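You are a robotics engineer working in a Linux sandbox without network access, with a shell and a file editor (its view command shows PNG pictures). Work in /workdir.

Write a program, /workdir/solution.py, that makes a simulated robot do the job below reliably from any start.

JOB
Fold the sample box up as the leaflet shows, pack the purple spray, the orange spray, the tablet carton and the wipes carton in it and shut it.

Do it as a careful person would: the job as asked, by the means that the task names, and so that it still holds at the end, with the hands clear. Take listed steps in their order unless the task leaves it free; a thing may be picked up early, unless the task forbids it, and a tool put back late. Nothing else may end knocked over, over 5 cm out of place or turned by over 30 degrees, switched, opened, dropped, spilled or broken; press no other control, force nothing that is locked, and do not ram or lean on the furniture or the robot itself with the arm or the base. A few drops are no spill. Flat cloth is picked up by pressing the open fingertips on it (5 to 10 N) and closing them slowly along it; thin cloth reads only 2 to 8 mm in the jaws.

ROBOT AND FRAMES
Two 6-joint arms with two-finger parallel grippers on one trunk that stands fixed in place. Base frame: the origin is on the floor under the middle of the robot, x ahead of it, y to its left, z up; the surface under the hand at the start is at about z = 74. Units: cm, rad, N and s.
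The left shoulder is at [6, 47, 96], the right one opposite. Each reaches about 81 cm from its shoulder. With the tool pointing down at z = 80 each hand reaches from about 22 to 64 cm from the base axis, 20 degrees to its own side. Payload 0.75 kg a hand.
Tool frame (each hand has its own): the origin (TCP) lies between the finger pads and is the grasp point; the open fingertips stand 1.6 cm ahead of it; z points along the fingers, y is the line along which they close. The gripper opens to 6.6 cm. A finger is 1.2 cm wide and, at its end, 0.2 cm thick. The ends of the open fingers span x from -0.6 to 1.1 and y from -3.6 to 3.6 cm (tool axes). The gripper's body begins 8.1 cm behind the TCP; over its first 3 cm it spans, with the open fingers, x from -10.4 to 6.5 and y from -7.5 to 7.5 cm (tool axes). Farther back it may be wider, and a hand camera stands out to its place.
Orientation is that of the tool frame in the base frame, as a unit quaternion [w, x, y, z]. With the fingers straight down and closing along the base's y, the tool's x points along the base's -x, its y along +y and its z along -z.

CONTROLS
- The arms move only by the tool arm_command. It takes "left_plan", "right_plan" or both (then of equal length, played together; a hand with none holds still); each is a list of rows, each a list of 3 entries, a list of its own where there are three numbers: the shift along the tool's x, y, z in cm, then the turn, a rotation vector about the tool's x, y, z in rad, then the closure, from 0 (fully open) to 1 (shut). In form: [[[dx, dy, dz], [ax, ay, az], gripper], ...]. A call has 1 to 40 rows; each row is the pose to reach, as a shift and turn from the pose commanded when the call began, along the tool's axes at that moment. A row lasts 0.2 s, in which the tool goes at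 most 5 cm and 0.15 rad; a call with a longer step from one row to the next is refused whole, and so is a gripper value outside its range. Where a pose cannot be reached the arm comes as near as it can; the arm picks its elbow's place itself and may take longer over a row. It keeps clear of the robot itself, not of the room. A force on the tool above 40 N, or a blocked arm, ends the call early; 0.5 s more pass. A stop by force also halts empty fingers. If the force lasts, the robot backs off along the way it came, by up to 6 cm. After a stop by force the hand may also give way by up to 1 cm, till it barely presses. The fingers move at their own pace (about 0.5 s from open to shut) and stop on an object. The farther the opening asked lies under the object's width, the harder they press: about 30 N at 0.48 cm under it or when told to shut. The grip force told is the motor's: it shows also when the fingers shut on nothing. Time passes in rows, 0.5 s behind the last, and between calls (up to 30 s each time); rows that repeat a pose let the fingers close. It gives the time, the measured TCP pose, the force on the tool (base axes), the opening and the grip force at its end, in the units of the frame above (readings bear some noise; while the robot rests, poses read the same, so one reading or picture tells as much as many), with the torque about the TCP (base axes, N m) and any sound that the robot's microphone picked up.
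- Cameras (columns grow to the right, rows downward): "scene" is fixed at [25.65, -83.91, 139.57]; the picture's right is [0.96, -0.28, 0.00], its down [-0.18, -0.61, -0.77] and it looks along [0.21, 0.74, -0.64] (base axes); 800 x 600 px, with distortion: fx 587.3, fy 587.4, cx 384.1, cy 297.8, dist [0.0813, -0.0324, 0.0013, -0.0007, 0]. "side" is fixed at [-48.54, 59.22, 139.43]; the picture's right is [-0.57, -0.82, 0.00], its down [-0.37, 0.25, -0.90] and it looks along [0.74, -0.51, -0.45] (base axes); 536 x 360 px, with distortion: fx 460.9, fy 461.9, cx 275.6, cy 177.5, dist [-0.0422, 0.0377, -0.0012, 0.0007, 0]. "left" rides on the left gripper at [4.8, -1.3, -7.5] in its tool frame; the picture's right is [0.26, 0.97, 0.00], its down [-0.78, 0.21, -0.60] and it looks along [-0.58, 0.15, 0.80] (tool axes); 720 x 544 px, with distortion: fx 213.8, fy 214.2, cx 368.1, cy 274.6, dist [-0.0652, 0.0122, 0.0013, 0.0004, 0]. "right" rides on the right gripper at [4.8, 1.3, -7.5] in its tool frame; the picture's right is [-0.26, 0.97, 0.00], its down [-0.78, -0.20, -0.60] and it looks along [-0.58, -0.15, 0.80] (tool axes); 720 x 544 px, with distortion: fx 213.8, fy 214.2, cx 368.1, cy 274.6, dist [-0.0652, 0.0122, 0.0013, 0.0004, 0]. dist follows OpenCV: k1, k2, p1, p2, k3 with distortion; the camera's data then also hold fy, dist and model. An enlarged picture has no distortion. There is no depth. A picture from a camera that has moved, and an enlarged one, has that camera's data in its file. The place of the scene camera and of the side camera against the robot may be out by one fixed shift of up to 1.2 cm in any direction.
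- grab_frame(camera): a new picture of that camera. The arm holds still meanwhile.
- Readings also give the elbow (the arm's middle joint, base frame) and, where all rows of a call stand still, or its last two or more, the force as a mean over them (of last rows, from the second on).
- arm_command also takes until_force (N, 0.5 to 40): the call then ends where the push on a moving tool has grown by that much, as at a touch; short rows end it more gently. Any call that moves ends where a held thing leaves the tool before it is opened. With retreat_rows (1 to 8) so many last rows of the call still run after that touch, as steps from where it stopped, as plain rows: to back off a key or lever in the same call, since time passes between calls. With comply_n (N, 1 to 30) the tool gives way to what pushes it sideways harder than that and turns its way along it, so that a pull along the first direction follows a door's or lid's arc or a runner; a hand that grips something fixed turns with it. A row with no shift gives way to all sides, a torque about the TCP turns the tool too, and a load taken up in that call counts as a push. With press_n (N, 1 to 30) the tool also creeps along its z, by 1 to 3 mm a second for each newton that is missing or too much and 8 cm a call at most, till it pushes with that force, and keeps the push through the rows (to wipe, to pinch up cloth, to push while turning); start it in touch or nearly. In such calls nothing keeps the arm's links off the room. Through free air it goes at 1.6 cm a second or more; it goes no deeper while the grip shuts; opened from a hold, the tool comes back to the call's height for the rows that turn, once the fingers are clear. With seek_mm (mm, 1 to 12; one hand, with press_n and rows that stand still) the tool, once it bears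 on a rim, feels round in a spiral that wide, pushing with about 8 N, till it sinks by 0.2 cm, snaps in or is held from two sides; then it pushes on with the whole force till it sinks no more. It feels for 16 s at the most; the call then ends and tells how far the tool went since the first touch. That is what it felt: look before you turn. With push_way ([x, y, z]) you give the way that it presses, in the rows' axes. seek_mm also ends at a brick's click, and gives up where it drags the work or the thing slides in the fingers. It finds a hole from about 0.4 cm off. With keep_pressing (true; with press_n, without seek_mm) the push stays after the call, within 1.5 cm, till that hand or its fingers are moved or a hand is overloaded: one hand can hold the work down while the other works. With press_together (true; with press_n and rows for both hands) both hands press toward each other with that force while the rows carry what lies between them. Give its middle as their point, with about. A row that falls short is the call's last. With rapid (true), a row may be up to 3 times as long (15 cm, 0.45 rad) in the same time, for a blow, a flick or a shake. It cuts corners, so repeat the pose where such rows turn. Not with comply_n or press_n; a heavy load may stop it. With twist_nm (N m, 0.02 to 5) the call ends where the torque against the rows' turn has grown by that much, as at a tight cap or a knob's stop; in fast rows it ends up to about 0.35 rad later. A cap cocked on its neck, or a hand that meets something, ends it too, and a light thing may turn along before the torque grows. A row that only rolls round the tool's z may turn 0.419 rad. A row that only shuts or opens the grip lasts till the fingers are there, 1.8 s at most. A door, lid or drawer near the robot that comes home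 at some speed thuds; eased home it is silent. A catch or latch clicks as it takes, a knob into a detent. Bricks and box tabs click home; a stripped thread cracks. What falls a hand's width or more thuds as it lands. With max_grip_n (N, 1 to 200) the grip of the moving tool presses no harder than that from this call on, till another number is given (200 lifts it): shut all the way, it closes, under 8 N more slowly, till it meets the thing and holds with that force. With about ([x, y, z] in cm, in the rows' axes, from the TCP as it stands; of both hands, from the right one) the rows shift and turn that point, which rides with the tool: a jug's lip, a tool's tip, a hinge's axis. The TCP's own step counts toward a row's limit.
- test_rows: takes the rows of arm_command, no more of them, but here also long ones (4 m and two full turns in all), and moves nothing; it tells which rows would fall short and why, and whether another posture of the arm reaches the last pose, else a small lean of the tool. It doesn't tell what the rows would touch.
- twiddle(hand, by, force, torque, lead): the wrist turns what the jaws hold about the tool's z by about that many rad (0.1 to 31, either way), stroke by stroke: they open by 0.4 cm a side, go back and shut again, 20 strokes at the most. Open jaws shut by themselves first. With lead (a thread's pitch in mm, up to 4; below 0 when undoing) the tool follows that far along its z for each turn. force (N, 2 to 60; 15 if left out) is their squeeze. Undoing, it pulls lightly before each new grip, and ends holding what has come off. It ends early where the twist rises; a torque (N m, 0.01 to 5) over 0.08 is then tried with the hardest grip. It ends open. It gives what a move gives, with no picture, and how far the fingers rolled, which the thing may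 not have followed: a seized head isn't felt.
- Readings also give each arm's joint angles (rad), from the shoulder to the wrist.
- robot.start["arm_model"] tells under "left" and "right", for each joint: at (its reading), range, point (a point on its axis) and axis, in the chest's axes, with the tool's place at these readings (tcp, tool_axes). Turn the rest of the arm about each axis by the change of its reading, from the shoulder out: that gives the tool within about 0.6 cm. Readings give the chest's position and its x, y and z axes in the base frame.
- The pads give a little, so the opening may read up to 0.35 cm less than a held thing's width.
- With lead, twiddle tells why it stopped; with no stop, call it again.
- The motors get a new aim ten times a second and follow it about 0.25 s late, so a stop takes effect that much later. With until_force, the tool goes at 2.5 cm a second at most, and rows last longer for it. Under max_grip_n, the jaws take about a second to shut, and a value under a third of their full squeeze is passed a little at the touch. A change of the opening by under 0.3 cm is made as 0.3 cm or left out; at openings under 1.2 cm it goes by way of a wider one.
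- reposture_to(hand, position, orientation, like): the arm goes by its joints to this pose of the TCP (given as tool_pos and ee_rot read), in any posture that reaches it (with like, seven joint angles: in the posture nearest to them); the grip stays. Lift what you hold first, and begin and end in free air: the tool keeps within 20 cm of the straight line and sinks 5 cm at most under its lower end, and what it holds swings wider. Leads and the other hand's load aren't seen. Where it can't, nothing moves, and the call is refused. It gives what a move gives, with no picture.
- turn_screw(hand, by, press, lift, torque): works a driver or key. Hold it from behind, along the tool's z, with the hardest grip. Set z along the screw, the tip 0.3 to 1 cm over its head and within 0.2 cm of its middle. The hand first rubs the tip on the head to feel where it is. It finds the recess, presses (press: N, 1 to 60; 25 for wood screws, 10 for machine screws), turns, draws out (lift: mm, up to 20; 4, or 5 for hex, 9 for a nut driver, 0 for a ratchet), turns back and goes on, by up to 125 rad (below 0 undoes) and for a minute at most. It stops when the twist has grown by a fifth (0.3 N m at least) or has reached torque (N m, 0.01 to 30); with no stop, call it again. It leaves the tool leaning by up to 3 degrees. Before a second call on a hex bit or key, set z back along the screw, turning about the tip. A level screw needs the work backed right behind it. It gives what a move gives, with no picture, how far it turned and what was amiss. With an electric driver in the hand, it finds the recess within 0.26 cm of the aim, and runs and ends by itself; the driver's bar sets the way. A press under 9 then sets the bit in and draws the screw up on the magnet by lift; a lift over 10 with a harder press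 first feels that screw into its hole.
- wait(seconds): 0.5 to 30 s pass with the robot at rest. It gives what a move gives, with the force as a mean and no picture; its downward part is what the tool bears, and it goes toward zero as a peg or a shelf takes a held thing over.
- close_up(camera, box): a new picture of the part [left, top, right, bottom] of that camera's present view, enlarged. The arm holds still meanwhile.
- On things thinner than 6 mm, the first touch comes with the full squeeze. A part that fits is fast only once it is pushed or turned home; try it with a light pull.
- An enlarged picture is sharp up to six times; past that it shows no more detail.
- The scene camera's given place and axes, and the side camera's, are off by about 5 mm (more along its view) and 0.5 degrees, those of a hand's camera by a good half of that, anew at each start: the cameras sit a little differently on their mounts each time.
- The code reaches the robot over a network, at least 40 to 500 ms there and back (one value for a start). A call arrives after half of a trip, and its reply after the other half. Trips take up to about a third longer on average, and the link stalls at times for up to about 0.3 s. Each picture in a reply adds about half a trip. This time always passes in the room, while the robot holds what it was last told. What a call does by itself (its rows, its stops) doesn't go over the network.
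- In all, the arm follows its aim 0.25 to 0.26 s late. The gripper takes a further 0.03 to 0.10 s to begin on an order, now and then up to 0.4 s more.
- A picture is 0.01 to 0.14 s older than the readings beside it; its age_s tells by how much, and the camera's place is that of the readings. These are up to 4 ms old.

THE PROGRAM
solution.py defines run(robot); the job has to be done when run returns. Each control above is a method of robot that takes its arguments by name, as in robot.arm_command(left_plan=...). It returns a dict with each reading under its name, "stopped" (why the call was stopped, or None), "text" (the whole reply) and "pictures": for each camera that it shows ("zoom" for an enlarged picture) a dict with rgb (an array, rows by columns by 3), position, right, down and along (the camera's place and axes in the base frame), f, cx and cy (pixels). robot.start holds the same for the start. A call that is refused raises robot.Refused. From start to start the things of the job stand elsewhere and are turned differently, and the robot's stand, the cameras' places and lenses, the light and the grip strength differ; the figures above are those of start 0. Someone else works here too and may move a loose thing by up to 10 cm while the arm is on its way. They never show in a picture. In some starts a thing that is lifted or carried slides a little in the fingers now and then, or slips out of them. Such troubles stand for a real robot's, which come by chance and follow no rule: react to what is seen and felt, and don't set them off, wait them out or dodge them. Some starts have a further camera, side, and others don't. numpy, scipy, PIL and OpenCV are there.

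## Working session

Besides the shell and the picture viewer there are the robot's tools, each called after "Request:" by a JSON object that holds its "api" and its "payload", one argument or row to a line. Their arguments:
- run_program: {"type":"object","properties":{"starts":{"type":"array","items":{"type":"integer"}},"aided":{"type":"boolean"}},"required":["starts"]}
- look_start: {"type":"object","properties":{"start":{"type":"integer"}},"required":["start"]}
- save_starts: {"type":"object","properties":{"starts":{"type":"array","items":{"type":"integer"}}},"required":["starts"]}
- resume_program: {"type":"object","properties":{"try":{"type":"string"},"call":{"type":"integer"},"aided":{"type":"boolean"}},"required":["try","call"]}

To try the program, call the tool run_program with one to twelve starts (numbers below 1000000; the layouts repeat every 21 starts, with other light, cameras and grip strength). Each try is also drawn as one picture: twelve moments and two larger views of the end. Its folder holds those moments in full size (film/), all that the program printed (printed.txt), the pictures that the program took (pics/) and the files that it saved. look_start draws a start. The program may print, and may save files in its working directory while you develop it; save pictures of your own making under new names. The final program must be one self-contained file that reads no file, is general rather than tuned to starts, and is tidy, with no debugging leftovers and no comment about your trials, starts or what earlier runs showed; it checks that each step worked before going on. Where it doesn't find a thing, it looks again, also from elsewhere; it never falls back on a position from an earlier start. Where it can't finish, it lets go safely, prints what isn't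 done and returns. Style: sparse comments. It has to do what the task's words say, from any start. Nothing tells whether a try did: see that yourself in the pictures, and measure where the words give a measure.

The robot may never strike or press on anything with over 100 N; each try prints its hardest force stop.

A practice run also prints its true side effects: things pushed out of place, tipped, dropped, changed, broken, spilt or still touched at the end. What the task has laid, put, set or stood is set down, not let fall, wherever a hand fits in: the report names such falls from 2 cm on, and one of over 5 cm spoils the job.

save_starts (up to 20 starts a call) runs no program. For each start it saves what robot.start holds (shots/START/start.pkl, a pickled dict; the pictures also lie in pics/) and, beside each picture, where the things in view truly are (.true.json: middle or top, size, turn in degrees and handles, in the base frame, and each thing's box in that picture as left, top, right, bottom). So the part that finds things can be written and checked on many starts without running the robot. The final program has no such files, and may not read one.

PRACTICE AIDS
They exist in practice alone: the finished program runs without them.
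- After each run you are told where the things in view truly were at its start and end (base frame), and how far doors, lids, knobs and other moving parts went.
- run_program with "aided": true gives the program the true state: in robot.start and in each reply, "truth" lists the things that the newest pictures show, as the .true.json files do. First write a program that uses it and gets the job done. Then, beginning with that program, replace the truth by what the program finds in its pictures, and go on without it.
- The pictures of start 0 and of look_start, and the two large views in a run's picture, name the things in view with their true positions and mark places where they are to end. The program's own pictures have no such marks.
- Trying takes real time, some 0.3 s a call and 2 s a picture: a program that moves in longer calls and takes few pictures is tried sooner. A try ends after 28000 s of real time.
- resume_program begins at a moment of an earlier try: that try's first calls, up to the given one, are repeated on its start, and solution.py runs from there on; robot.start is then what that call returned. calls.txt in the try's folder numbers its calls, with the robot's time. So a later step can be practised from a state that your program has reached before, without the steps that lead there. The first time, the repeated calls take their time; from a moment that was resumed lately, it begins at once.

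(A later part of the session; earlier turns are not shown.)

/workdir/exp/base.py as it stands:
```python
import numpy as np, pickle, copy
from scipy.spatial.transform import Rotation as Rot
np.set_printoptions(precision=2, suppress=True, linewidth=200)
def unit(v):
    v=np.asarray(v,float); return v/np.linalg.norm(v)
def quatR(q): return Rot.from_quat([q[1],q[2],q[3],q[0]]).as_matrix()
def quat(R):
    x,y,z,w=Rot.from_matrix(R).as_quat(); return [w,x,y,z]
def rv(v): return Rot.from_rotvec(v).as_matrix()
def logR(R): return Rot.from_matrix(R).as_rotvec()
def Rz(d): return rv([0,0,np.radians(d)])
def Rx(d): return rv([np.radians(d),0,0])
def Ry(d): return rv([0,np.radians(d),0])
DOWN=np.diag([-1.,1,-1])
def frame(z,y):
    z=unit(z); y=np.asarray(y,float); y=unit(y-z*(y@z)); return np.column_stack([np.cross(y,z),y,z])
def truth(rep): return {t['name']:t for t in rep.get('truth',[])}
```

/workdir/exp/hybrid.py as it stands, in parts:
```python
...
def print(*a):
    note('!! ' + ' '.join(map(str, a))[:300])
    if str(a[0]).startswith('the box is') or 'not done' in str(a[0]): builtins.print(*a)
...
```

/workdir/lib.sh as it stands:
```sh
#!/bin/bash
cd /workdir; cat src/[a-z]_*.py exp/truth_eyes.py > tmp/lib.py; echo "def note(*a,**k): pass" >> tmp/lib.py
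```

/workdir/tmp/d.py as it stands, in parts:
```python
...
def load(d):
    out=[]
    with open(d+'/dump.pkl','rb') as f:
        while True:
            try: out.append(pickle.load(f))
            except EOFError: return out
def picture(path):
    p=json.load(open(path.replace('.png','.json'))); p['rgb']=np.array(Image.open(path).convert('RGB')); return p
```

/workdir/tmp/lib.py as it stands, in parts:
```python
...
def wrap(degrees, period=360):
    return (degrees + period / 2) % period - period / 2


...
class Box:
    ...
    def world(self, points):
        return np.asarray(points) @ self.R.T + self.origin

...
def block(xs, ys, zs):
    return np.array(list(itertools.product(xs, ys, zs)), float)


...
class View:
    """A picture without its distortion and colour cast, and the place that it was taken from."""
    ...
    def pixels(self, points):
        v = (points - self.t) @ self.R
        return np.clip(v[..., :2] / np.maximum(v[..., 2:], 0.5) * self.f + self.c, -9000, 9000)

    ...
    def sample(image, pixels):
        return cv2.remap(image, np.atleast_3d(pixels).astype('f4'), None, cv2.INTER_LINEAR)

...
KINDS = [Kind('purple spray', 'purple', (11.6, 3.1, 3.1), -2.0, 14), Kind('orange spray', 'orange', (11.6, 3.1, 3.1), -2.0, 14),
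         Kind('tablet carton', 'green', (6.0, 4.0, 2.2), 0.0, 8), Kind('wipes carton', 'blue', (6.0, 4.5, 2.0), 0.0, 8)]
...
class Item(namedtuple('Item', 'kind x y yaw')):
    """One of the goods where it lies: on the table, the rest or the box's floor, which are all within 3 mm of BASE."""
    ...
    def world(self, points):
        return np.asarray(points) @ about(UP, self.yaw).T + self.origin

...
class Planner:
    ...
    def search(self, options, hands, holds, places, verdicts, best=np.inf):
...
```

```bash
cd /workdir && cat src/d_view.py; ls runs | tail -30; ls exp tmp | head -150
```

```text
# ---------------------------------------------------------------- fitting shapes to pictures

BROWN, DARK, COARSE = 0.12, 0.42, 4
OFFSETS = np.arange(-12, 12.1, 0.75)
Edges = namedtuple('Edges', 'panel point way beside face crease')


def box_edges():
    """Points on both faces along the blank's cut edges and creases."""
    found = []
    for index, (name, panel) in enumerate(PANELS.items()):
        children = [child for child in PANELS.values() if child.parent == name]
        for a, b in zip(panel.outline, np.roll(panel.outline, -1, 0)):
            middle, count = (a + b) / 2, int(np.linalg.norm(b - a) / 0.55)
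            if count < 3 or any(abs((middle - child.hinge) @ child.out) < 0.01 for child in children):
                continue
            crease = abs((middle - panel.hinge) @ panel.out) < 0.01
            found += [(index, point + UP * face * CARD / 2, unit(b - a), np.cross(unit(b - a), UP), face, crease)
                      for point in np.linspace(a, b, count + 1)[1:-1] for face in (-1, 1)]
    return Edges(*map(np.array, zip(*found)))


def carries(crease, name):
    return name is not None and (name == crease or carries(crease, PANELS[name].parent))


EDGES = box_edges()
PARENTS = np.array([list(PANELS).index(panel.parent or 'floor') for panel in PANELS.values()])
CARRIED = np.array([[carries(crease, name) for crease in CREASES] for name in PANELS])
OUTLINES = {name: np.vstack([np.linspace(a, b, int(np.linalg.norm(b - a) / 4) + 1, endpoint=False)
                             for a, b in zip(panel.outline, np.roll(panel.outline, -1, 0))])
            for name, panel in PANELS.items()}
BORDERS = {name: ConvexHull(panel.outline[:, :2]).equations for name, panel in PANELS.items()}


def white_of(picture):
    rgb = picture['rgb'][::4, ::4].reshape(-1, 3).astype('f4')
    return np.median(rgb[rgb.sum(1) > np.percentile(rgb.sum(1), 85)], axis=0)


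def camera_axes(picture):
    u, _, v = np.linalg.svd(np.column_stack([picture[axis] for axis in ('right', 'down', 'along')]))
    return u @ v


class View:
    """A picture without its distortion and colour cast, and the place that it was taken from."""

    def __init__(self, picture, white, R, t, robot_parts=()):
        self.R, self.t, self.slack, self.shades = R, t, (0.15, 0.003), None
        self.f, self.c = np.array([picture['f'], picture.get('fy', picture['f'])]), np.array([picture['cx'], picture['cy']])
        K = np.array([[self.f[0], 0, self.c[0]], [0, self.f[1], self.c[1]], [0, 0, 1]])
        rgb = cv2.undistort(np.ascontiguousarray(picture['rgb']), K, np.array(picture.get('dist', [0.0] * 5)))
        rgb = cv2.GaussianBlur(rgb.astype('f4'), (0, 0), 0.7) / white
        self.rgb = rgb / max(np.percentile(rgb[::8, ::8].mean(2), 93), 0.5)
        light, brown = self.rgb.mean(2), self.rgb[..., 0] - self.rgb[..., 2]
        robot, grey = np.zeros(light.shape, 'u1'), np.ptp(self.rgb, axis=2) < BROWN
        for part in robot_parts:
            if ((part - t) @ R[:, 2]).max() > 3:
                cv2.fillConvexPoly(robot, cv2.convexHull(self.pixels(part).astype('i4')), 1)
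        robot = cv2.morphologyEx(cv2.dilate(robot, np.ones((13, 13))) & (light < 0.62) & grey, cv2.MORPH_OPEN, np.ones((4, 4)))
        self.free = cv2.erode(1 - robot.astype('f4'), np.ones((9, 9)), borderValue=0)
        self.lit = self.free * ((light > DARK) | (brown > BROWN))
        self.near_card = self.free * cv2.dilate((brown > BROWN).astype('f4'), np.ones((7, 7)))
        self.features = np.dstack([np.log(light + 0.1), 1.5 * brown])
        self.card = self.shrunk(np.clip((brown - BROWN) / 0.06, -1, 1) * self.lit)

    @staticmethod
    def shrunk(image):
        return cv2.resize(image.astype('f4'), None, fx=1 / COARSE, fy=1 / COARSE, interpolation=cv2.INTER_AREA)

    def pixels(self, points):
        v = (points - self.t) @ self.R
        return np.clip(v[..., :2] / np.maximum(v[..., 2:], 0.5) * self.f + self.c, -9000, 9000)

    @staticmethod
    def sample(image, pixels):
        return cv2.remap(image, np.atleast_3d(pixels).astype('f4'), None, cv2.INTER_LINEAR)

    def silhouette(self, polygons):
        mask = np.zeros(self.card.shape, 'u1')
        corners = (((self.pixels(np.vstack(polygons)) + 0.5) / COARSE - 0.5) * 16).astype('i4')
        for polygon in np.split(corners, np.cumsum([len(polygon) for polygon in polygons])[:-1]):
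            cv2.fillPoly(mask, [polygon], 1, shift=4)
        return mask > 0

    def cover(self, box):
        """How many more pixels of card than of other things lie within the box's silhouette."""
        return self.card[self.silhouette([box.world(box.at(name, OUTLINES[name])) for name in PANELS])].sum() * COARSE ** 2

    def visible(self, box):
        """(indices, points, directions) of the edge points that face the camera and are not hidden."""
        turns, shifts = map(np.array, zip(*(box.frames[name] for name in PANELS)))
        angles, eye = np.array([0] + [box.angles[name] for name in CREASES])[EDGES.panel], box.local(self.t)
        mitre = EDGES.crease * np.tan(np.radians(np.minimum(angles, 110)) / 2) * np.where(EDGES.face > 0, -CARD / 2, CARD / 4)
        R = turns[EDGES.panel]
        points = np.einsum('nij,nj->ni', R, EDGES.point + EDGES.beside * mitre[:, None]) + shifts[EDGES.panel]
        rays = eye - points
        rays, far = rays / np.linalg.norm(rays, axis=1)[:, None], np.linalg.norm(rays, axis=1)
        first = (R[:, :, 2] * rays).sum(1) * EDGES.face
        second = np.where(EDGES.crease, (turns[PARENTS[EDGES.panel], :, 2] * rays).sum(1) * EDGES.face,
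                          np.einsum('nij,nj,ni->n', R, EDGES.beside, rays))
        facing = np.where(EDGES.crease & (EDGES.face > 0), np.minimum(first, second), np.maximum(first, second))
        seen = (facing > 0.05) & ~(EDGES.crease & (angles < 20)) & ((box.world(points) - self.t) @ self.R[:, 2] > 4)
        seen &= self.sample(self.free, self.pixels(box.world(points))[None])[0] > 0.5
        which = np.flatnonzero(seen)
        for index, name in enumerate(PANELS):
            start, way = (points[which] - shifts[index]) @ turns[index], rays[which] @ turns[index]
            length = (CARD / 2 - start[:, 2]) / (way[:, 2] + 1e-9)
            outside = ((start + way * length[:, None])[:, :2] @ BORDERS[name][:, :2].T + BORDERS[name][:, 2]).max(1)
            which = which[(outside > 0.1) | (length < 0.1) | (length > far[which]) | (EDGES.panel[which] == index)]
        return which, box.world(points[which]), np.einsum('nij,nj->ni', R[which], EDGES.way[which]) @ box.R.T

    def profiles(self, points, ways, offsets=OFFSETS):
        """How sharply the picture changes across each edge, and how many pixels the edge moves when its point does."""
        line = np.cross(points - self.t, ways) @ self.R
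        line /= np.linalg.norm(line[:, :2], axis=1)[:, None] + 1e-9
        across, pixels = line[:, None, :2], self.pixels(points)[:, None] + offsets[:, None] * line[:, None, :2]
        along = across[..., ::-1] * [1.2, -1.2]
        change = sum(self.sample(self.features, pixels + along * k + across * d) * d for k in (-1, 1) for d in (-0.9, 0.9))
        change = (change ** 2).sum(2)
        return (change / (change + 0.12 ** 2) * self.sample(self.near_card, pixels),
                line @ self.R.T * (self.f[0] / ((points - self.t) @ self.R[:, 2]))[:, None])

    def contour(self, box):
        """(panel, length in pixels, how sharp it is in the picture) for each piece of edge that is lit and in view."""
        which, points, ways = self.visible(box)
        if not len(which):
            return np.zeros((3, 0), int)
        lit = self.sample(cv2.blur(self.lit, (7, 7)), self.pixels(points)[None])[0] > 0.1
        length = np.linalg.norm(self.pixels(points + ways * 0.55) - self.pixels(points), axis=1)
        return EDGES.panel[which], np.minimum(length, 8) * lit, self.profiles(points, ways, np.array([-1.0, 0, 1]))[0].mean(1)

    def agreement(self, box):
        _, length, sharp = self.contour(box)
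        return length @ (sharp - 0.35) + self.cover(box) / 8

    def move(self, shift, spin):
        self.t, self.R = self.t + shift, turn(spin) @ self.R


def climb(score, start, steps, halvings=4):
    """The values near start with the highest score."""
    values, best = np.array(start, float), score(start)
    for size in 0.5 ** np.arange(halvings + 1):
        better = True
        while better:
            better = False
            for step in np.vstack([steps, np.negative(steps)]) * size:
                while (value := score(values + step)) > best:
                    values, best, better = values + step, value, True
    return values, best


def priors(views, spread):
    return 1 / np.concatenate([spread] + [np.repeat(view.slack, 3) for view in views]) ** 2


def adjust(views, box, spread, widths=((5, 3.5), (2.5, 1.8), (1.3, 1.0))):
    """Bring the box's edges onto those in the pictures, each camera giving way by its slack (cm, rad).

    spread tells how unsure x, y, yaw and the folds are. Returns the box and what the pictures tell (an inverse covariance).
    """
    prior = priors(views, spread)
    total, size = np.zeros(len(prior)), len(spread)
    for stage in widths:
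        axes, hinges = np.transpose([(box.R @ box.frames[name][0] @ np.cross(PANELS[name].out, UP),
                                      box.world(box.at(name, PANELS[name].hinge))) for name in CREASES], (1, 0, 2))
        J, sharp, weight = np.zeros((0, len(prior))), np.zeros((0, len(OFFSETS))), np.zeros(0)
        for k, view in enumerate(views):
            which, points, ways = view.visible(box)
            if not len(which):
                continue
            profiles, pull = view.profiles(points, ways)
            rows = np.zeros((len(which), len(prior)))
            rows[:, :2], rows[:, 2] = pull[:, :2], np.radians(np.cross(points - box.origin, pull)[:, 2])
            rows[:, 3:size] = np.radians((np.cross(points[:, None] - hinges, pull[:, None]) * axes).sum(2)) * CARRIED[EDGES.panel[which]]
            rows[:, size + 6 * k:size + 6 * k + 6] = -np.hstack([pull, np.cross(points - view.t, pull)])
            J, sharp = np.vstack([J, rows]), np.vstack([sharp, profiles ** 2])
            weight = np.append(weight, 0.15 / (0.5 ** 2 + 0.06 ** 2 * (pull ** 2).sum(1)))
        step = np.zeros(len(prior))
        for width in np.repeat(stage, 5):
            near = sharp * np.exp(-0.5 * ((OFFSETS - (J @ step)[:, None]) / width) ** 2)
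            mass = near.sum(1) + 1e-9
            trust = weight * mass / (mass + 0.8)
            known = J.T @ (J * trust[:, None])
            step = np.linalg.solve(known + np.diag(prior), J.T @ (trust * (near @ OFFSETS) / mass) - prior * total)
        total += step
        box = box.stepped(step[:size])
        for view, change in zip(views, step[size:].reshape(-1, 6)):
            view.move(change[:3], change[3:])
    return box, known


076_start9
077_start9
078_start9
079_start9
080_start9
081_start9
082_start9
083_start9
084_start9
085_start9
086_start9
087_start0
087_start13
087_start16
087_start19
087_start3
087_start9
088_start0
088_start13
088_start14
088_start16
088_start19
088_start3
088_start5
088_start9
089_start5
090_start19
091_start19
092_start19
093_start19
exp:
base.py
bot.py
d1.py
e1.py
e10.py
e11.py
e12.py
e13.py
e2.py
e3.py
e4.py
e5.py
e6.py
e7.py
e8.py
e9.py
hybrid.py
kin.py
m1.py
m10.py
m11.py
m12.py
m13.py
m14.py
m15.py
m16.py
m17.py
m2.py
m3.py
m4.py
m5.py
m6.py
m7.py
m8.py
m9.py
r1.py
r2.py
raw.py
resume.py
trial.py
truth_eyes.py

tmp:
box.pkl
cal.pkl
cal.py
cal9.pkl
col.py
d.py
dbg1.py
dbg2.py
dbg3.py
dbg4.py
feas.py
fit1.py
fit2.py
fit3.py
fit4.py
fit5.py
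flatfit.py
fs.py
g0.py
g1.py
g2.py
geo.py
handview.py
id.png
id1.py
id2.py
id3.py
id4.py
id5.py
id6.py
id7.py
id8.py
lay.py
lay2.py
lib.py
m.png
m.py
rect.py
res_tail.py
smoke.py
sp.py
src_086
src_087pre
sw.py
t1.py
t2.py
t3.py
t4.py
t5.py
tops.py
tops2.py
v.png
v1.py
v2.py
v3.py
```

```bash
cd /workdir && cat runs/093_start19/log.txt | grep -v look | cut -c1-260; cat tmp/res_tail.py | tail -12; echo; cat runs/089_start5/log.txt | cut -c1-220 | head -60
```

```text
   5  613 resumed (39.1,-7.7,-36) side+=89 fore ear-=1
  17  625    miss right 0.04
  21  638 T side- to 16 w6.38 G13 P20 H3 e0.6| a=0.3 d=-0.44 op=6.57 sq=0.1 Fz=21 Fo=3 eo=-0.09 ez=-0.10 et=-0.3 | a=15.4 d=-0.44 op=6.42 sq=12.7 Fz=22 Fo=3 eo=0.02 ez=-0.15 et=-0.4
  38  653    miss right -0.00
  42  666 T side- to 16 w6.39 G13 P20 H3 e1.2| a=0.8 d=-0.42 op=6.57 sq=0.0 Fz=20 Fo=4 eo=-0.02 ez=-0.09 et=-0.5 | a=16.6 d=-0.42 op=6.42 sq=12.5 Fz=22 Fo=2 eo=0.01 ez=-0.08 et=-0.3
  60  682    miss right -0.07
  64  694 T side- to 16 w6.44 G13 P20 H3 e0| a=1.9 d=-0.14 op=6.61 sq=0.0 Fz=18 Fo=2 eo=0.14 ez=0.01 et=0.1 | a=15.0 d=-0.50 op=5.93 sq=12.3 Fz=23 Fo=4 eo=0.24 ez=-0.12 et=-0.7
  82  710    miss right 0.01
  86  723 T side- to 16 w6.38 G13 P20 H3 e0.6| a=2.1 d=-0.28 op=6.57 sq=0.0 Fz=21 Fo=4 eo=0.11 ez=-0.17 et=-0.4 | a=17.8 d=-0.36 op=6.46 sq=12.3 Fz=23 Fo=3 eo=0.11 ez=-0.08 et=-0.2
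 104  738    miss right -0.02
 108  751 T side- to 16 w6.38 G10 P20 H3 e0.6| a=3.4 d=-0.28 op=6.57 sq=0.1 Fz=23 Fo=5 eo=0.13 ez=-0.05 et=-0.3 | a=18.4 d=-0.42 op=6.38 sq=8.5 Fz=21 Fo=2 eo=0.12 ez=-0.09 et=-0.4
 126  766    miss right -0.03
 130  777 T side- to 16 w6.38 G13 P15 H3 e0.6| a=4.4 d=-0.50 op=6.57 sq=0.0 Fz=16 Fo=3 eo=-0.15 ez=-0.08 et=-0.3 | a=12.8 d=-1.40 op=4.67 sq=2.3 Fz=14 Fo=2 eo=-0.13 ez=-0.18 et=-0.5
 148  792    miss right -0.02
 152  805 T side- to 16 w6.38 G16 P20 H3 e0.6| a=5.2 d=-0.34 op=6.57 sq=0.0 Fz=22 Fo=1 eo=-0.05 ez=-0.09 et=-0.4 | a=17.0 d=-0.70 op=4.86 sq=7.8 Fz=15 Fo=5 eo=0.47 ez=-0.22 et=0.1
 170  820    miss right 0.00
 174  833 T side- to 16 w6.39 G13 P20 H3 e1.2| a=5.2 d=-0.42 op=6.61 sq=0.0 Fz=21 Fo=4 eo=-0.04 ez=-0.08 et=-0.2 | a=19.1 d=-0.56 op=6.23 sq=11.8 Fz=21 Fo=3 eo=-0.00 ez=-0.16 et=-0.8
 192  848    miss right -0.06
 196  862 T side- to 16 w6.44 G13 P20 H3 e0| a=5.2 d=-0.36 op=6.61 sq=0.0 Fz=20 Fo=2 eo=-0.10 ez=-0.02 et=-0.0 | a=18.3 d=-0.64 op=5.36 sq=12.5 Fz=22 Fo=3 eo=0.17 ez=-0.20 et=-0.1
 214  877    miss right -0.04
 218  894 T side- to 16 w6.40 G13 P20 H3 e1.7| a=6.8 d=-0.36 op=6.35 sq=0.1 Fz=22 Fo=4 eo=0.08 ez=-0.08 et=-0.1 | a=21.1 d=-0.44 op=6.04 sq=11.7 Fz=21 Fo=3 eo=0.08 ez=-0.13 et=-0.4
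 236  910    miss right -0.03
 240  922 T side- to 16 w6.38 G10 P15 H3 e0.6| a=5.9 d=-0.28 op=6.57 sq=0.0 Fz=16 Fo=2 eo=0.03 ez=-0.08 et=-0.2 | a=20.5 d=-0.48 op=6.27 sq=7.6 Fz=13 Fo=4 eo=0.02 ez=-0.12 et=-0.5
 258  937    miss right -0.03
 262  951 T side- to 43 w5.98 G13 P20 H3 e0.6| a=6.5 d=-0.28 op=6.57 sq=0.1 Fz=21 Fo=4 eo=0.01 ez=0.00 et=-0.1 | a=36.0 d=-0.98 op=4.71 sq=3.9 Fz=14 Fo=4 eo=0.49 ez=-0.42 et=0.1
        go(hand, [s.pose(t, w, P, H)._replace(w=s.lengths[0] - 0.2) for _, t, w in keys], max_grip_n=G)
        note(f'T {name} to {keys[-1][0]:.0f} w{keys[-1][2]:.2f} G{G} P{P} H{H} e{err}| {a} | {state()}')
        body.arm[hand].want = body.arm[hand].want._replace(w=body.opening(hand))
        go(hand, [s.pose(keys[-1][1], min(body.opening(hand) + m, OPEN), 6) for m in (0.3, 0.6, 0.9)], max_grip_n=200)
        f.let_up(hand)
    except Trouble as why:
        print(why); f.get_clear(hand)
    f.see(hand)
def body(f, p, eyes):
    for G, P, e in ((13, 20, 0.6), (13, 20, 1.2), (13, 20, 0), (13, 20, 0.6), (10, 20, 0.6), (13, 15, 0.6), (16, 20, 0.6), (13, 20, 1.2), (13, 20, 0), (13, 20, 1.7), (10, 15, 0.6)):
        trial(f, 'side-', 17, G, P, 3, e)
    trial(f, 'side-', 60, 13, 20, 3, 0.6)

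   5  684 resumed (34.6,-3.1,-1) side+=82 side-=89 fore ear+=92 fore ear-=-39 rear ear+=-37 rear ear-=-39
  20  695 sweep left fore ear- plan 171
  24  698    miss right -0.17
  30  702    dz -0.23 F [2.1, -3.7, 5.5] z 74.1 tilt 0 side-=89.2 fore ear-=-39.0 front=0.0 rim=0.1 inner=0.1 | (34.6,-3.1,-1) 
  32  703    dz 0.04 F [7.3, -15.0, -8.7] z 74.1 tilt 0 side-=87.7 fore ear-=-27.4 front=0.0 rim=0.1 inner=0.1 | (34.6,-3.1,-1) 
  34  704    dz 0.10 F [8.2, -16.4, -7.8] z 74.1 tilt 0 side-=87.7 fore ear-=-22.2 front=0.0 rim=0.1 inner=0.1 | (34.6,-3.1,-1) 
  36  705    dz 0.13 F [7.7, -14.5, -8.7] z 74.1 tilt 0 side-=87.7 fore ear-=-17.6 front=0.0 rim=0.1 inner=0.1 | (34.6,-3.1,-1) 
  38  706    dz 0.08 F [-9.2, 14.3, 5.6] z 74.1 tilt 0 side-=87.7 fore ear-=-7.7 front=0.0 rim=0.1 inner=0.1 | (34.6,-3.1,-1) 
  40  706    dz 0.13 F [-9.3, 13.0, 5.0] z 74.1 tilt 0 side-=87.7 fore ear-=-0.1 front=0.0 rim=0.1 inner=0.1 | (34.6,-3.1,-1) 
  42  708    dz 0.06 F [-9.0, 13.7, 4.8] z 74.1 tilt 0 side-=89.5 fore ear-=5.6 front=0.0 rim=0.1 inner=0.1 | (34.6,-3.1,-1) 
  44  708    dz 0.01 F [-9.5, 14.1, 3.7] z 74.1 tilt 0 side-=91.1 fore ear-=9.1 front=0.0 rim=0.1 inner=0.1 | (34.6,-3.1,-1) 
  46  709    dz -0.04 F [-10.4, 13.9, 3.5] z 74.1 tilt 0 side-=94.8 fore ear-=13.7 front=0.0 rim=0.1 inner=0.1 | (34.6,-3.1,-1) 
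  48  710    dz -0.05 F [-11.7, 14.6, 4.6] z 74.2 tilt 0 side-=95.8 fore ear-=18.4 front=-0.0 rim=0.0 inner=0.1 | (34.6,-3.1,-1) 
  50  711    dz -0.09 F [-13.2, 15.3, 6.1] z 74.2 tilt 0 side-=100.9 fore ear-=18.4 front=-2.1 rim=1.1 inner=0.5 | (34.6,-3.1,-1) 
  52  712    dz -0.08 F [-13.5, 17.7, 6.8] z 74.3 tilt 1 side-=108.1 fore ear-=18.7 front=-5.1 rim=2.0 inner=1.9 | (34.6,-3.1,-1) 
  54  714 !! stopped in row 7 (left hand): the force on the tool passed its limit at 40 N, of 18 rows
  64  721    look 3 [-0.06 -0.1  -0.53]  | (37.0,-4.8,-2) side-=90 fore ear-=5
```

```bash
cd /workdir && cat exp/resume.py; cat mock.py; cat lg.py; cat tmp/d.py; cat tmp/sp.py
```

```text
def run(robot):
    global SPY
    SPY = Spy(robot); S = STATE
    SPY.start = SPY.wait(seconds=0.5)
    eyes = Eyes.__new__(Eyes); plan = eyes.plan = Planner(Body(SPY)); eyes.body, eyes.robot = plan.body, SPY
    eyes.lens = {c: dict(p, rgb=np.zeros(p['shape'], 'u1')) for c, p in S['lens'].items()}
    eyes.white = {c: np.array(v, 'f4') for c, v in S['white'].items()}
    eyes.mount, eyes.fixed = [{c: tuple(map(np.array, v)) for c, v in S[k].items()} for k in ('mount', 'fixed')]
    eyes.errors, eyes.rest = {h: np.array(v) for h, v in S['errors'].items()}, {}
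    for h in HANDS: plan.body.arm[h].calibrate(eyes.errors[h])
    plan.home, eyes.true_home, plan.table_edge = Box(*S['home']), Box(*S['true']), S['edge']
    for c in (*eyes.fixed, *HANDS): SPY.grab_frame(camera=c)
    t = true_box(); plan.box = Box(*(np.array([t.x, t.y, t.yaw]) + eyes.bias), t.angles)
    note('resumed ' + brief(t))
    try: body(Folder(eyes), Packer(eyes), eyes)
    except Exception:
        import traceback
        note('CRASH ' + traceback.format_exc()); builtins.print('CRASH', traceback.format_exc().splitlines()[-1])
"""kinematics-only stand-in to catch crashes and reach errors: python3 mock.py START [start.pkl]"""
import sys,json,runpy,os,pickle
exec(open('/workdir/exp/base.py').read()); exec(open('/workdir/exp/kin.py').read())
class Mock:
    class Refused(Exception): pass
    def __init__(s,n):
        s.start=pickle.load(open(f'/workdir/shots/{n}/start.pkl','rb')); T={}
        for c in ['scene','left','right','side']:
            for t in json.load(open(f'/workdir/shots/{n}/pics/000_{c}.true.json'))['things']: T[t['name']]=t
        s.items={}; s.chaos=float(os.environ.get('CHAOS',0)); s.noise=1; np.random.seed(n+int(os.environ.get('SEED',0))); s.edge=[25,24,30,23.5,27.5,28.5,30,25,27.5,20.5,23.5,24,23,24,24,18,30,25,28.5,23.5][n]; s.start['truth']=list(T.values()); s.T=[]; s.t=0; s.K={h:Kin(h) for h in('left','right')}; s.calls=0
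        s.cmd={h:(np.array(s.start[h+'_tool_pos']),DOWN) for h in s.K}; s.q={h:joints(s.start,h) for h in s.K}; s.g={h:0 for h in s.K}
    def rep(s):
        s.calls+=1; r={'stopped':None,'text':'time','time_s':round(s.t,1),'truth':s.T,'pictures':{}}
        for h in s.K:
            q=s.q[h].copy(); q[1]+=0.018; p,R=s.K[h].fk(q)
            r.update({h+'_tool_pos':p.tolist(),h+'_ee_rot':quat(R),h+'_joint angles':np.insert(q,2,0).tolist(),h+'_force':[0,0,0],h+'_ft_torque':[0,0,0],h+'_opening':6.6*(1-s.g[h]),h+'_finger_force':0})
        return r
    def arm_command(s,left_plan=None,right_plan=None,**k):
        stop=np.random.rand()<s.chaos; cut=np.random.rand()
        for h,P in(('left',left_plan),('right',right_plan)):
            if not P: continue
            if stop: P=P[:int(len(P)*cut)+1]
            assert 1<=len(P)<=40; p0,R0=s.cmd[h]; pp,RR=p0,R0
            for d,a,g in P:
                p,R=p0+R0@d,R0@rv(a); assert 0<=g<=1
                if np.linalg.norm(p-pp)>5 or np.linalg.norm(logR(RR.T@R))>.15: raise s.Refused(f'step {np.linalg.norm(p-pp)} {np.linalg.norm(logR(RR.T@R))}')
                q=s.K[h].ik(p,R,s.q[h]); assert q is not None,(h,p); s.q[h]=q; pp,RR=p,R; s.g[h]=g
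            s.cmd[h]=(p,R); n=len(P)
        s.t+=n*.2+1; r=s.rep()
        if stop: r['stopped']='stopped: the force on the tool passed its limit at 40 N'
        return r
    def reposture_to(s,hand,position,orientation,like=None):
        s.cmd[hand]=(np.array(position),quatR(orientation)); s.q[hand]=s.K[hand].ik(*s.cmd[hand]); assert s.q[hand] is not None; s.t+=2; return s.rep()
    def test_rows(s,**k): return {'text':'ok'}
    def wait(s,seconds): s.t+=seconds; return s.rep()
    def grab_frame(s,camera): return {'pictures':{camera:s.start['pictures'][camera]},'truth':s.T}
    def close_up(s,camera,box): return {'pictures':{'zoom':s.start['pictures'][camera]},'truth':s.T}
if __name__=='__main__':
    m=Mock(int(sys.argv[1])); d='/tmp/mk/'+sys.argv[1]; os.makedirs(d,exist_ok=True); os.chdir(d); os.system('rm -f log.txt dump.pkl')
    runpy.run_path('/workdir/solution.py')['run'](m); print('mock ok',m.t,m.calls)
"""lg.py DIR [from_call [to_call]] : compact log, one line per action"""
import sys,re
d=sys.argv[1]; a=int(sys.argv[2]) if len(sys.argv)>2 else 0; b=int(sys.argv[3]) if len(sys.argv)>3 else 99999
out=''
for l in open(f'/workdir/runs/{d}/log.txt'):
    m=re.match(r' *(\d+) +(\d+) (.*)',l)
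    if not m: out+='\n'+l.rstrip(); continue
    n,t,s=int(m[1]),m[2],m[3]
    if not a<=n<=b or 'register' in s or re.match(r' +(left|right) \[',s): continue
    top=not s.startswith('  ') and not s.startswith('!!')
    s=re.sub(r' +',' ',s).strip()
    s=re.sub(r'\[ ?(-?[\d.]+) +(-?[\d.]+) +(-?[\d.]+) ?\]',lambda m:'' if 'look' in s and 'BAD' not in s else m[0],s)
    for x,y in (('stopped in row','stop'),(' hand): the force on the tool passed its limit at',')F'),(' hand): the held thing left the tool',')LEFT'),(' rows',''),('right','R'),('left','L'),('fore ear','fe'),('rear ear','re'),('side','s'),('stroke','S'),('front','f'),('inner','i'),('miss R ','m'),('miss L ','mL'),('look ','lk'),(' | ',' '),('plan ','p'),('peak ','k'),('wing','w'),(', ',','),('=','')):
        s=s.replace(x,y)
    s=re.sub(r' +',' ',s)
    out+=(f'\n{n} ' if top else ' ; ')+s
print(out.strip())
from tmp.lib import *
import pickle,sys,json,os,glob
from PIL import Image
np.set_printoptions(precision=2,suppress=True,linewidth=160)
def load(d):
    out=[]
    with open(d+'/dump.pkl','rb') as f:
        while True:
            try: out.append(pickle.load(f))
            except EOFError: return out
def picture(path):
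    p=json.load(open(path.replace('.png','.json'))); p['rgb']=np.array(Image.open(path).convert('RGB')); return p
from tmp.d import *
def pics_of(d):
    """camera -> list of (call?, path) matched by position"""
    return sorted(glob.glob(d+'/pics/*.png'),key=lambda p:int(os.path.basename(p).split('_')[0]))
if __name__=='__main__':
    d='runs/088_start0'; S=[e for e in load(d) if e['what']=='spot' and e['kind']=='orange spray']
    print(len(S),len(pics_of(d)),[os.path.basename(p) for p in pics_of(d)[-6:]])
    for e in S:
        if e['got'] and e['true'] and abs(wrap(e['got'][2]-e['true']['yaw']-90))>90: print([(v['camera'],v['call']) for v in e['views']],end=' ')
    print(); print(json.load(open(pics_of(d)[-1].replace('.png','.json'))).keys())
```

```bash
cd /workdir && ./lib.sh; export PYTHONPATH=$PYTHONPATH:.; python3 tmp/sp.py; python3 lg.py 088_start0 1380 1520 | cut -c1-600; ls runs/088_start0/pics | sort -n | tail -120 | head -60 | tr '\n' ' '
```

```text
60 427 ['1824_left.png', '1825_left.png', '1831_left.png', '1834_left.png', '1846_left.png', '1847_zoom.png']
[('left', 1439)] [('left', 1455)] [('left', 1486)] 
dict_keys(['position', 'right', 'down', 'along', 'f', 'cx', 'cy', 'age_s'])
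; lk1 {'rim': -5,'i': 4,'fe+': -7} (31.8,-2.3,12)
1384 drag R to (32.2,-2.3,12) (31.8,-2.3,12) s+90 s-90 ; check purple spray False [ 4.03 22.16 0.3 ] 57 err 0.0,0.7,4 true 31.5,19.7,76.1,65 tilt 90
1398 pick L purple spray (Grip(spin0,lean-12,along0,width3.1),0) err 0.4,0.5,1 true 31.5,19.7,76.1,65 tilt 90 ; between True err 0.4,0.8,2 true 31.5,19.7,76.1,65 tilt 90 ; mL0.30 ; gripped 2.95 13.3N err 0.8,0.2,1 true 31.1,20.0,76.2,65 tilt 90 ; lk1 {'rim': -5,'i': 4,'fe+': -7} (31.8,-2.3,12)
1416 put [ 0.02 -5.63 0.3 ] 0 cost 1.0 op 2.95 err 1.2,0.1,1 true 32.4,-7.8,82.8,11 tilt 90 ; down -0.06 op 2.95 err 1.1,0.1,1 true 32.5,-7.8,75.8,11 tilt 90 ; check purple spray True [-0.27 -5.58 0.3 ] -0 err 0.8,0.2,1 true 32.5,-7.9,75.8,11 tilt 90 ; check orange spray False [ 9.23 18.16 0.3 ] 55 err 0.6,0.4,2 true 36.9,17.1,76.1,65 tilt 90
1439 pick L orange spray (Grip(spin180,lean-12,along0,width3.1),0) err -1.7,-4.6,-179 true 36.9,17.1,76.1,65 tilt 90
1447 pick L orange spray (Grip(spin180,lean-12,along0,width3.1),0) err 0.6,0.5,-2 true 36.9,17.1,76.1,65 tilt 90
1455 pick L orange spray (Grip(spin180,lean-12,along0,width3.1),0) err -1.7,-4.5,-179 true 36.9,17.1,76.1,65 tilt 90
1463 pick L orange spray (Grip(spin180,lean-12,along0,width3.1),0) err 0.6,0.5,-2 true 36.9,17.1,76.1,65 tilt 90 ; !! the orange spray does not stay where it is ; lk2 {'rim': -4,'i': 5,'fe+': -5} (31.8,-2.2,12) ; check orange spray False [ 9.07 18.3 0.3 ] 56 err 0.1,0.5,3 true 36.9,17.1,76.1,65 tilt 90
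1483 pick L orange spray (Grip(spin180,lean0,along0,width3.1),0) err 0.3,0.1,0 true 36.9,17.1,76.1,65 tilt 90 ; between True err -1.9,-4.6,179 true 36.9,17.1,76.1,65 tilt 90 ; !! the orange spray is not between the fingers ; lk1 BAD [ 0.17 -0.67 -0.61] {'rim': -4,'i': 5,'s-': -4,'fe+': -4} (31.8,-2.2,12) ; check orange spray False [ 8.89 17.82 0.3 ] 53 err 0.3,0.2,0 true 36.9,17.1,76.1,65 tilt 90
1505 pick L orange spray (Grip(spin0,lean12,along0,width3.1),0) err 0.2,0.3,1 true 36.9,17.1,76.1,65 tilt 90 ; between True err 0.2,0.4,2 true 36.9,17.1,76.1,65 tilt 90 ; mL0.35 ; gripped 2.95 14.5N err 0.1,0.5,1 true 37.0,16.9,76.2,65 tilt 90
1574_left.json 1574_left.png 1586_left.json 1586_left.png 1587_left.json 1587_left.png 1588_scene.json 1588_scene.png 1589_scene.json 1589_scene.png 1590_left.json 1590_left.png 1591_left.json 1591_left.png 1592_scene.json 1592_scene.png 1598_left.json 1598_left.png 1601_left.json 1601_left.png 1613_left.json 1613_left.png 1625_left.json 1625_left.png 1626_left.json 1626_left.png 1627_scene.json 1627_scene.png 1628_left.json 1628_left.png 1629_left.json 1629_left.png 1637_left.json 1637_left.png 1645_left.json 1645_left.png 1648_left.json 1648_left.png 1660_left.json 1660_left.png 1672_left.json 1672_left.png 1673_scene.json 1673_scene.png 1674_left.json 1674_left.png 1675_left.json 1675_left.png 1681_left.json 1681_left.png 1684_left.json 1684_left.png 1696_left.json 1696_left.png 1708_left.json 1708_left.png 1709_scene.json 1709_scene.png 1710_scene.json 1710_scene.png 
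```

```bash
cd /workdir && ls runs/088_start0/pics/*.png | xargs -n1 basename | sort -n | awk -F_ '$1>1425 && $1<1520' | tr '\n' ' '; grep -n -E "^ *(143[5-9]|144[0-9]|148[0-9]) " runs/088_start0/calls.txt | cut -c1-100 | head -30
```

```text
1426_right.png 1436_right.png 1437_right.png 1438_scene.png 1439_scene.png 1440_left.png 1441_left.png 1450_left.png 1453_left.png 1465_left.png 1477_left.png 1478_left.png 1479_scene.png 1480_side.png 1481_scene.png 1482_left.png 1483_left.png 1484_scene.png 1485_side.png 1491_left.png 1499_left.png 1507_left.png 1515_left.png 1435:1435 2123.4 s test_rows
1436:1436 2130.3 s arm_command
1437:1437 2130.8 s test_rows
1438:1438 2132.5 s arm_command
1439:1439 2132.9 s grab_frame
1440:1440 2136.6 s reposture_to
1441:1441 2137.2 s test_rows
1442:1442 2143.7 s arm_command
1443:1443 2144.3 s test_rows
1444:1444 2146.3 s arm_command
1445:1445 2146.8 s test_rows
1446:1446 2148.4 s arm_command
1447:1447 2148.8 s grab_frame
1448:1448 2152.8 s reposture_to
1449:1449 2153.3 s test_rows
1480:1480 2207.8 s arm_command
1481:1481 2208.3 s test_rows
1482:1482 2209.9 s arm_command
1483:1483 2210.4 s grab_frame
1484:1484 2211.4 s test_rows
1485:1485 2213.8 s arm_command
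1486:1486 2214.3 s grab_frame
1487:1487 2216.3 s reposture_to
1488:1488 2216.7 s test_rows
1489:1489 2219.7 s arm_command
```

```bash
cd /workdir && python3 -c "
from PIL import Image
ims=[Image.open(f'runs/088_start0/pics/{n}_left.png') for n in (1491,1499,1535,1538)]
m=Image.new('RGB',(1440,1088))
for i,im in enumerate(ims): m.paste(im,(720*(i%2),544*(i//2)))
m.save('tmp/m.png')"
```

```text
(no output)
```

View /workdir/tmp/m.png

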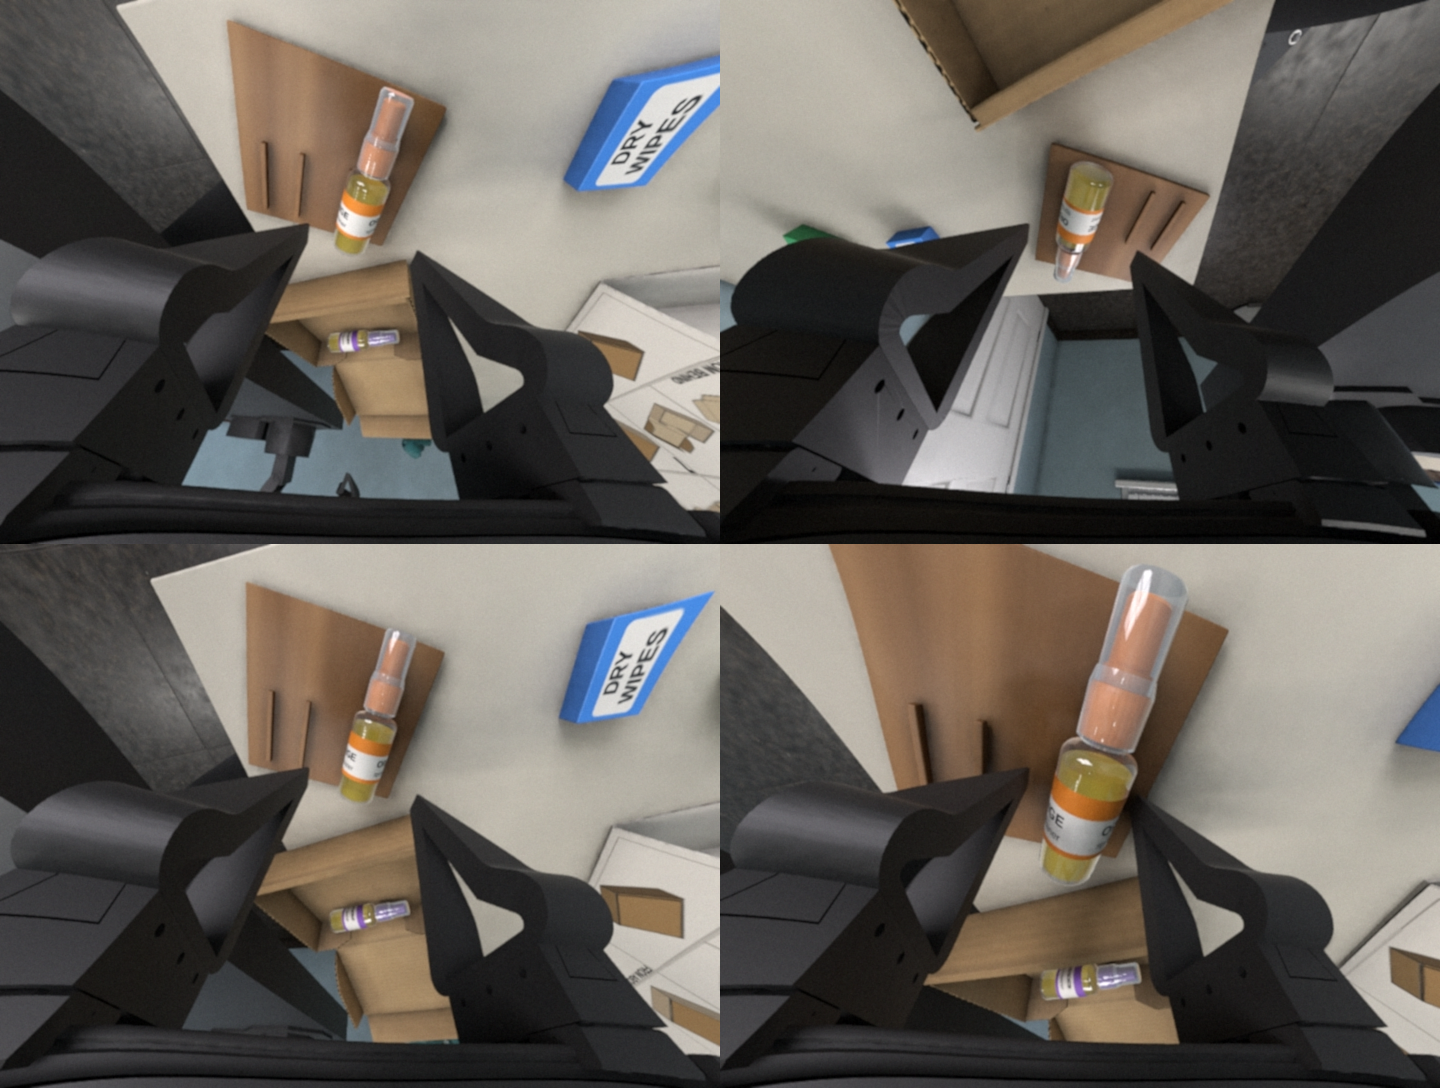

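```bash
cd /workdir && export PYTHONPATH=$PYTHONPATH:. && cat >> tmp/d.py <<'E'
import functools as _f
@_f.cache
def picmap(d):
    calls=[int(l.split()[0]) for l in open(d+'/calls.txt') if re.search('grab_frame|close_up',l)]
    pics=sorted((p for p in glob.glob(d+'/pics/*.png') if not os.path.basename(p).startswith('000_')),key=lambda p:int(os.path.basename(p).split('_')[0]))
    assert len(pics)>=len(calls),(len(pics),len(calls))
    return dict(zip(calls[::-1],pics[::-1]))
def lens(d,camera):
    p=json.load(open(f'{d}/pics/000_{camera}.json'))
    if 'dist' not in p: p=pickle.load(open(f"shots/{int(d.split('start')[1])%21}/start.pkl",'rb'))['pictures'][camera]
    return {k:p[k] for k in ('dist','fy') if k in p}
def view_of(d,r):
    path=picmap(d)[r['call']] if r['call'] else f"{d}/pics/000_{r['camera']}.png"
    p=picture(path)
    if 'zoom' not in path:
        assert r['camera'] in path,(path,r['camera'],r['call'])
        p.update(lens(d,r['camera']))
    v=View(p,r['white'],r['R'],r['t'],r['parts']); v.slack=r['slack']; v.path=path
    return v
E
sed -i 's/^import pickle,sys,json,os,glob/import pickle,sys,json,os,glob,re/' tmp/d.py
cat > tmp/sp.py <<'E'
from tmp.d import *
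K=KINDS[1]
for run in ('088_start0','088_start5'):
    d='runs/'+run
    for e in load(d):
        if e['what']=='spot' and e['kind']==K.name and e['true'] and e['got'] and len(e['views'])==1:
            v=view_of(d,e['views'][0]); t=e['true']; it=Item(K,*e['got'])
            flipped=abs(wrap(it.yaw-t['yaw']-90))>90
            if flipped: it=Item(K,*it.world([-4.9,0,0])[:2],it.yaw+180)
            def col(pts):
                c=v.sample(v.rgb,v.pixels(it.world(pts))[None])[0]; c=np.median(c,0); l=np.log(c+.1); return np.array([l[0]-l[1],l[2]-l[1],c.max()])
            print(run[4:],e['views'][0]['call'],e['views'][0]['camera'],'F'*flipped,'collar',col(block(np.linspace(1.2,2.4,4),(-.4,0,.4),(2.2,))),'head',col(block(np.linspace(3.3,5,4),(-.3,0,.3),(2.,))),'band',col(block((-1.3,-1,-.8),(-.6,0,.6),(3.,))),'beside',col(block((1,2,3),(-2.6,2.6),(0.3,))))
E
python3 tmp/sp.py
```

```text
Traceback (most recent call last):
  File "/workdir/tmp/sp.py", line 12, in <module>
    print(run[4:],e['views'][0]['call'],e['views'][0]['camera'],'F'*flipped,'collar',col(block(np.linspace(1.2,2.4,4),(-.4,0,.4),(2.2,))),'head',col(block(np.linspace(3.3,5,4),(-.3,0,.3),(2.,))),'band',col(block((-1.3,-1,-.8),(-.6,0,.6),(3.,))),'beside',col(block((1,2,3),(-2.6,2.6),(0.3,))))
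                                                                ~~~^~~~~~~~
TypeError: can't multiply sequence by non-int of type 'numpy.bool'
```

```bash
cd /workdir && export PYTHONPATH=$PYTHONPATH:. && sed -i "s/'F'\*flipped/'F'*int(flipped)/" tmp/sp.py && python3 tmp/sp.py | awk 'NR%3==0 || /F/' | cut -c1-170
```

```text
start0 1439 left F collar [ 0.17 -0.1   1.  ] head [ 0.21 -0.12  0.94] band [ 0.42 -0.56  1.16] beside [ 0.2  -0.17  0.56]
start0 1455 left F collar [ 0.2  -0.11  1.01] head [ 0.2  -0.12  0.92] band [ 0.42 -0.56  1.14] beside [ 0.2  -0.17  0.56]
start0 1463 left  collar [ 0.18 -0.03  0.8 ] head [ 0.07 -0.01  0.85] band [ 0.4  -0.55  0.98] beside [ 0.21 -0.16  0.57]
start0 1483 left  collar [ 0.22 -0.15  0.89] head [ 0.23 -0.12  0.95] band [ 0.43 -0.65  1.01] beside [ 0.22 -0.22  0.5 ]
start0 1486 left F collar [ 0.26 -0.15  0.84] head [ 0.2  -0.08  0.88] band [ 0.41 -0.56  0.88] beside [ 0.25 -0.27  0.45]
start0 1497 left  collar [ 0.21 -0.14  0.97] head [ 0.24 -0.12  0.97] band [ 0.41 -0.61  1.07] beside [ 0.2  -0.18  0.53]
start0 1534 left  collar [ 0.23 -0.08  0.9 ] head [ 0.15 -0.03  0.92] band [ 0.43 -0.61  0.98] beside [ 0.14 -0.18  0.57]
start5 1501 left  collar [ 0.27 -0.15  0.91] head [ 0.21 -0.1   0.86] band [ 0.43 -0.64  0.97] beside [ 0.22 -0.2   0.51]
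start5 1504 left F collar [ 0.27 -0.14  0.86] head [ 0.2  -0.13  0.85] band [ 0.47 -0.71  0.84] beside [ 0.25 -0.25  0.46]
start5 1516 left  collar [ 0.23 -0.11  1.01] head [ 0.23 -0.14  0.96] band [ 0.41 -0.61  1.06] beside [ 0.21 -0.18  0.58]
start5 1551 left  collar [ 0.2 -0.1  0.8] head [ 0.17 -0.03  0.77] band [ 0.44 -0.69  0.96] beside [ 0.15 -0.19  0.5 ]
```

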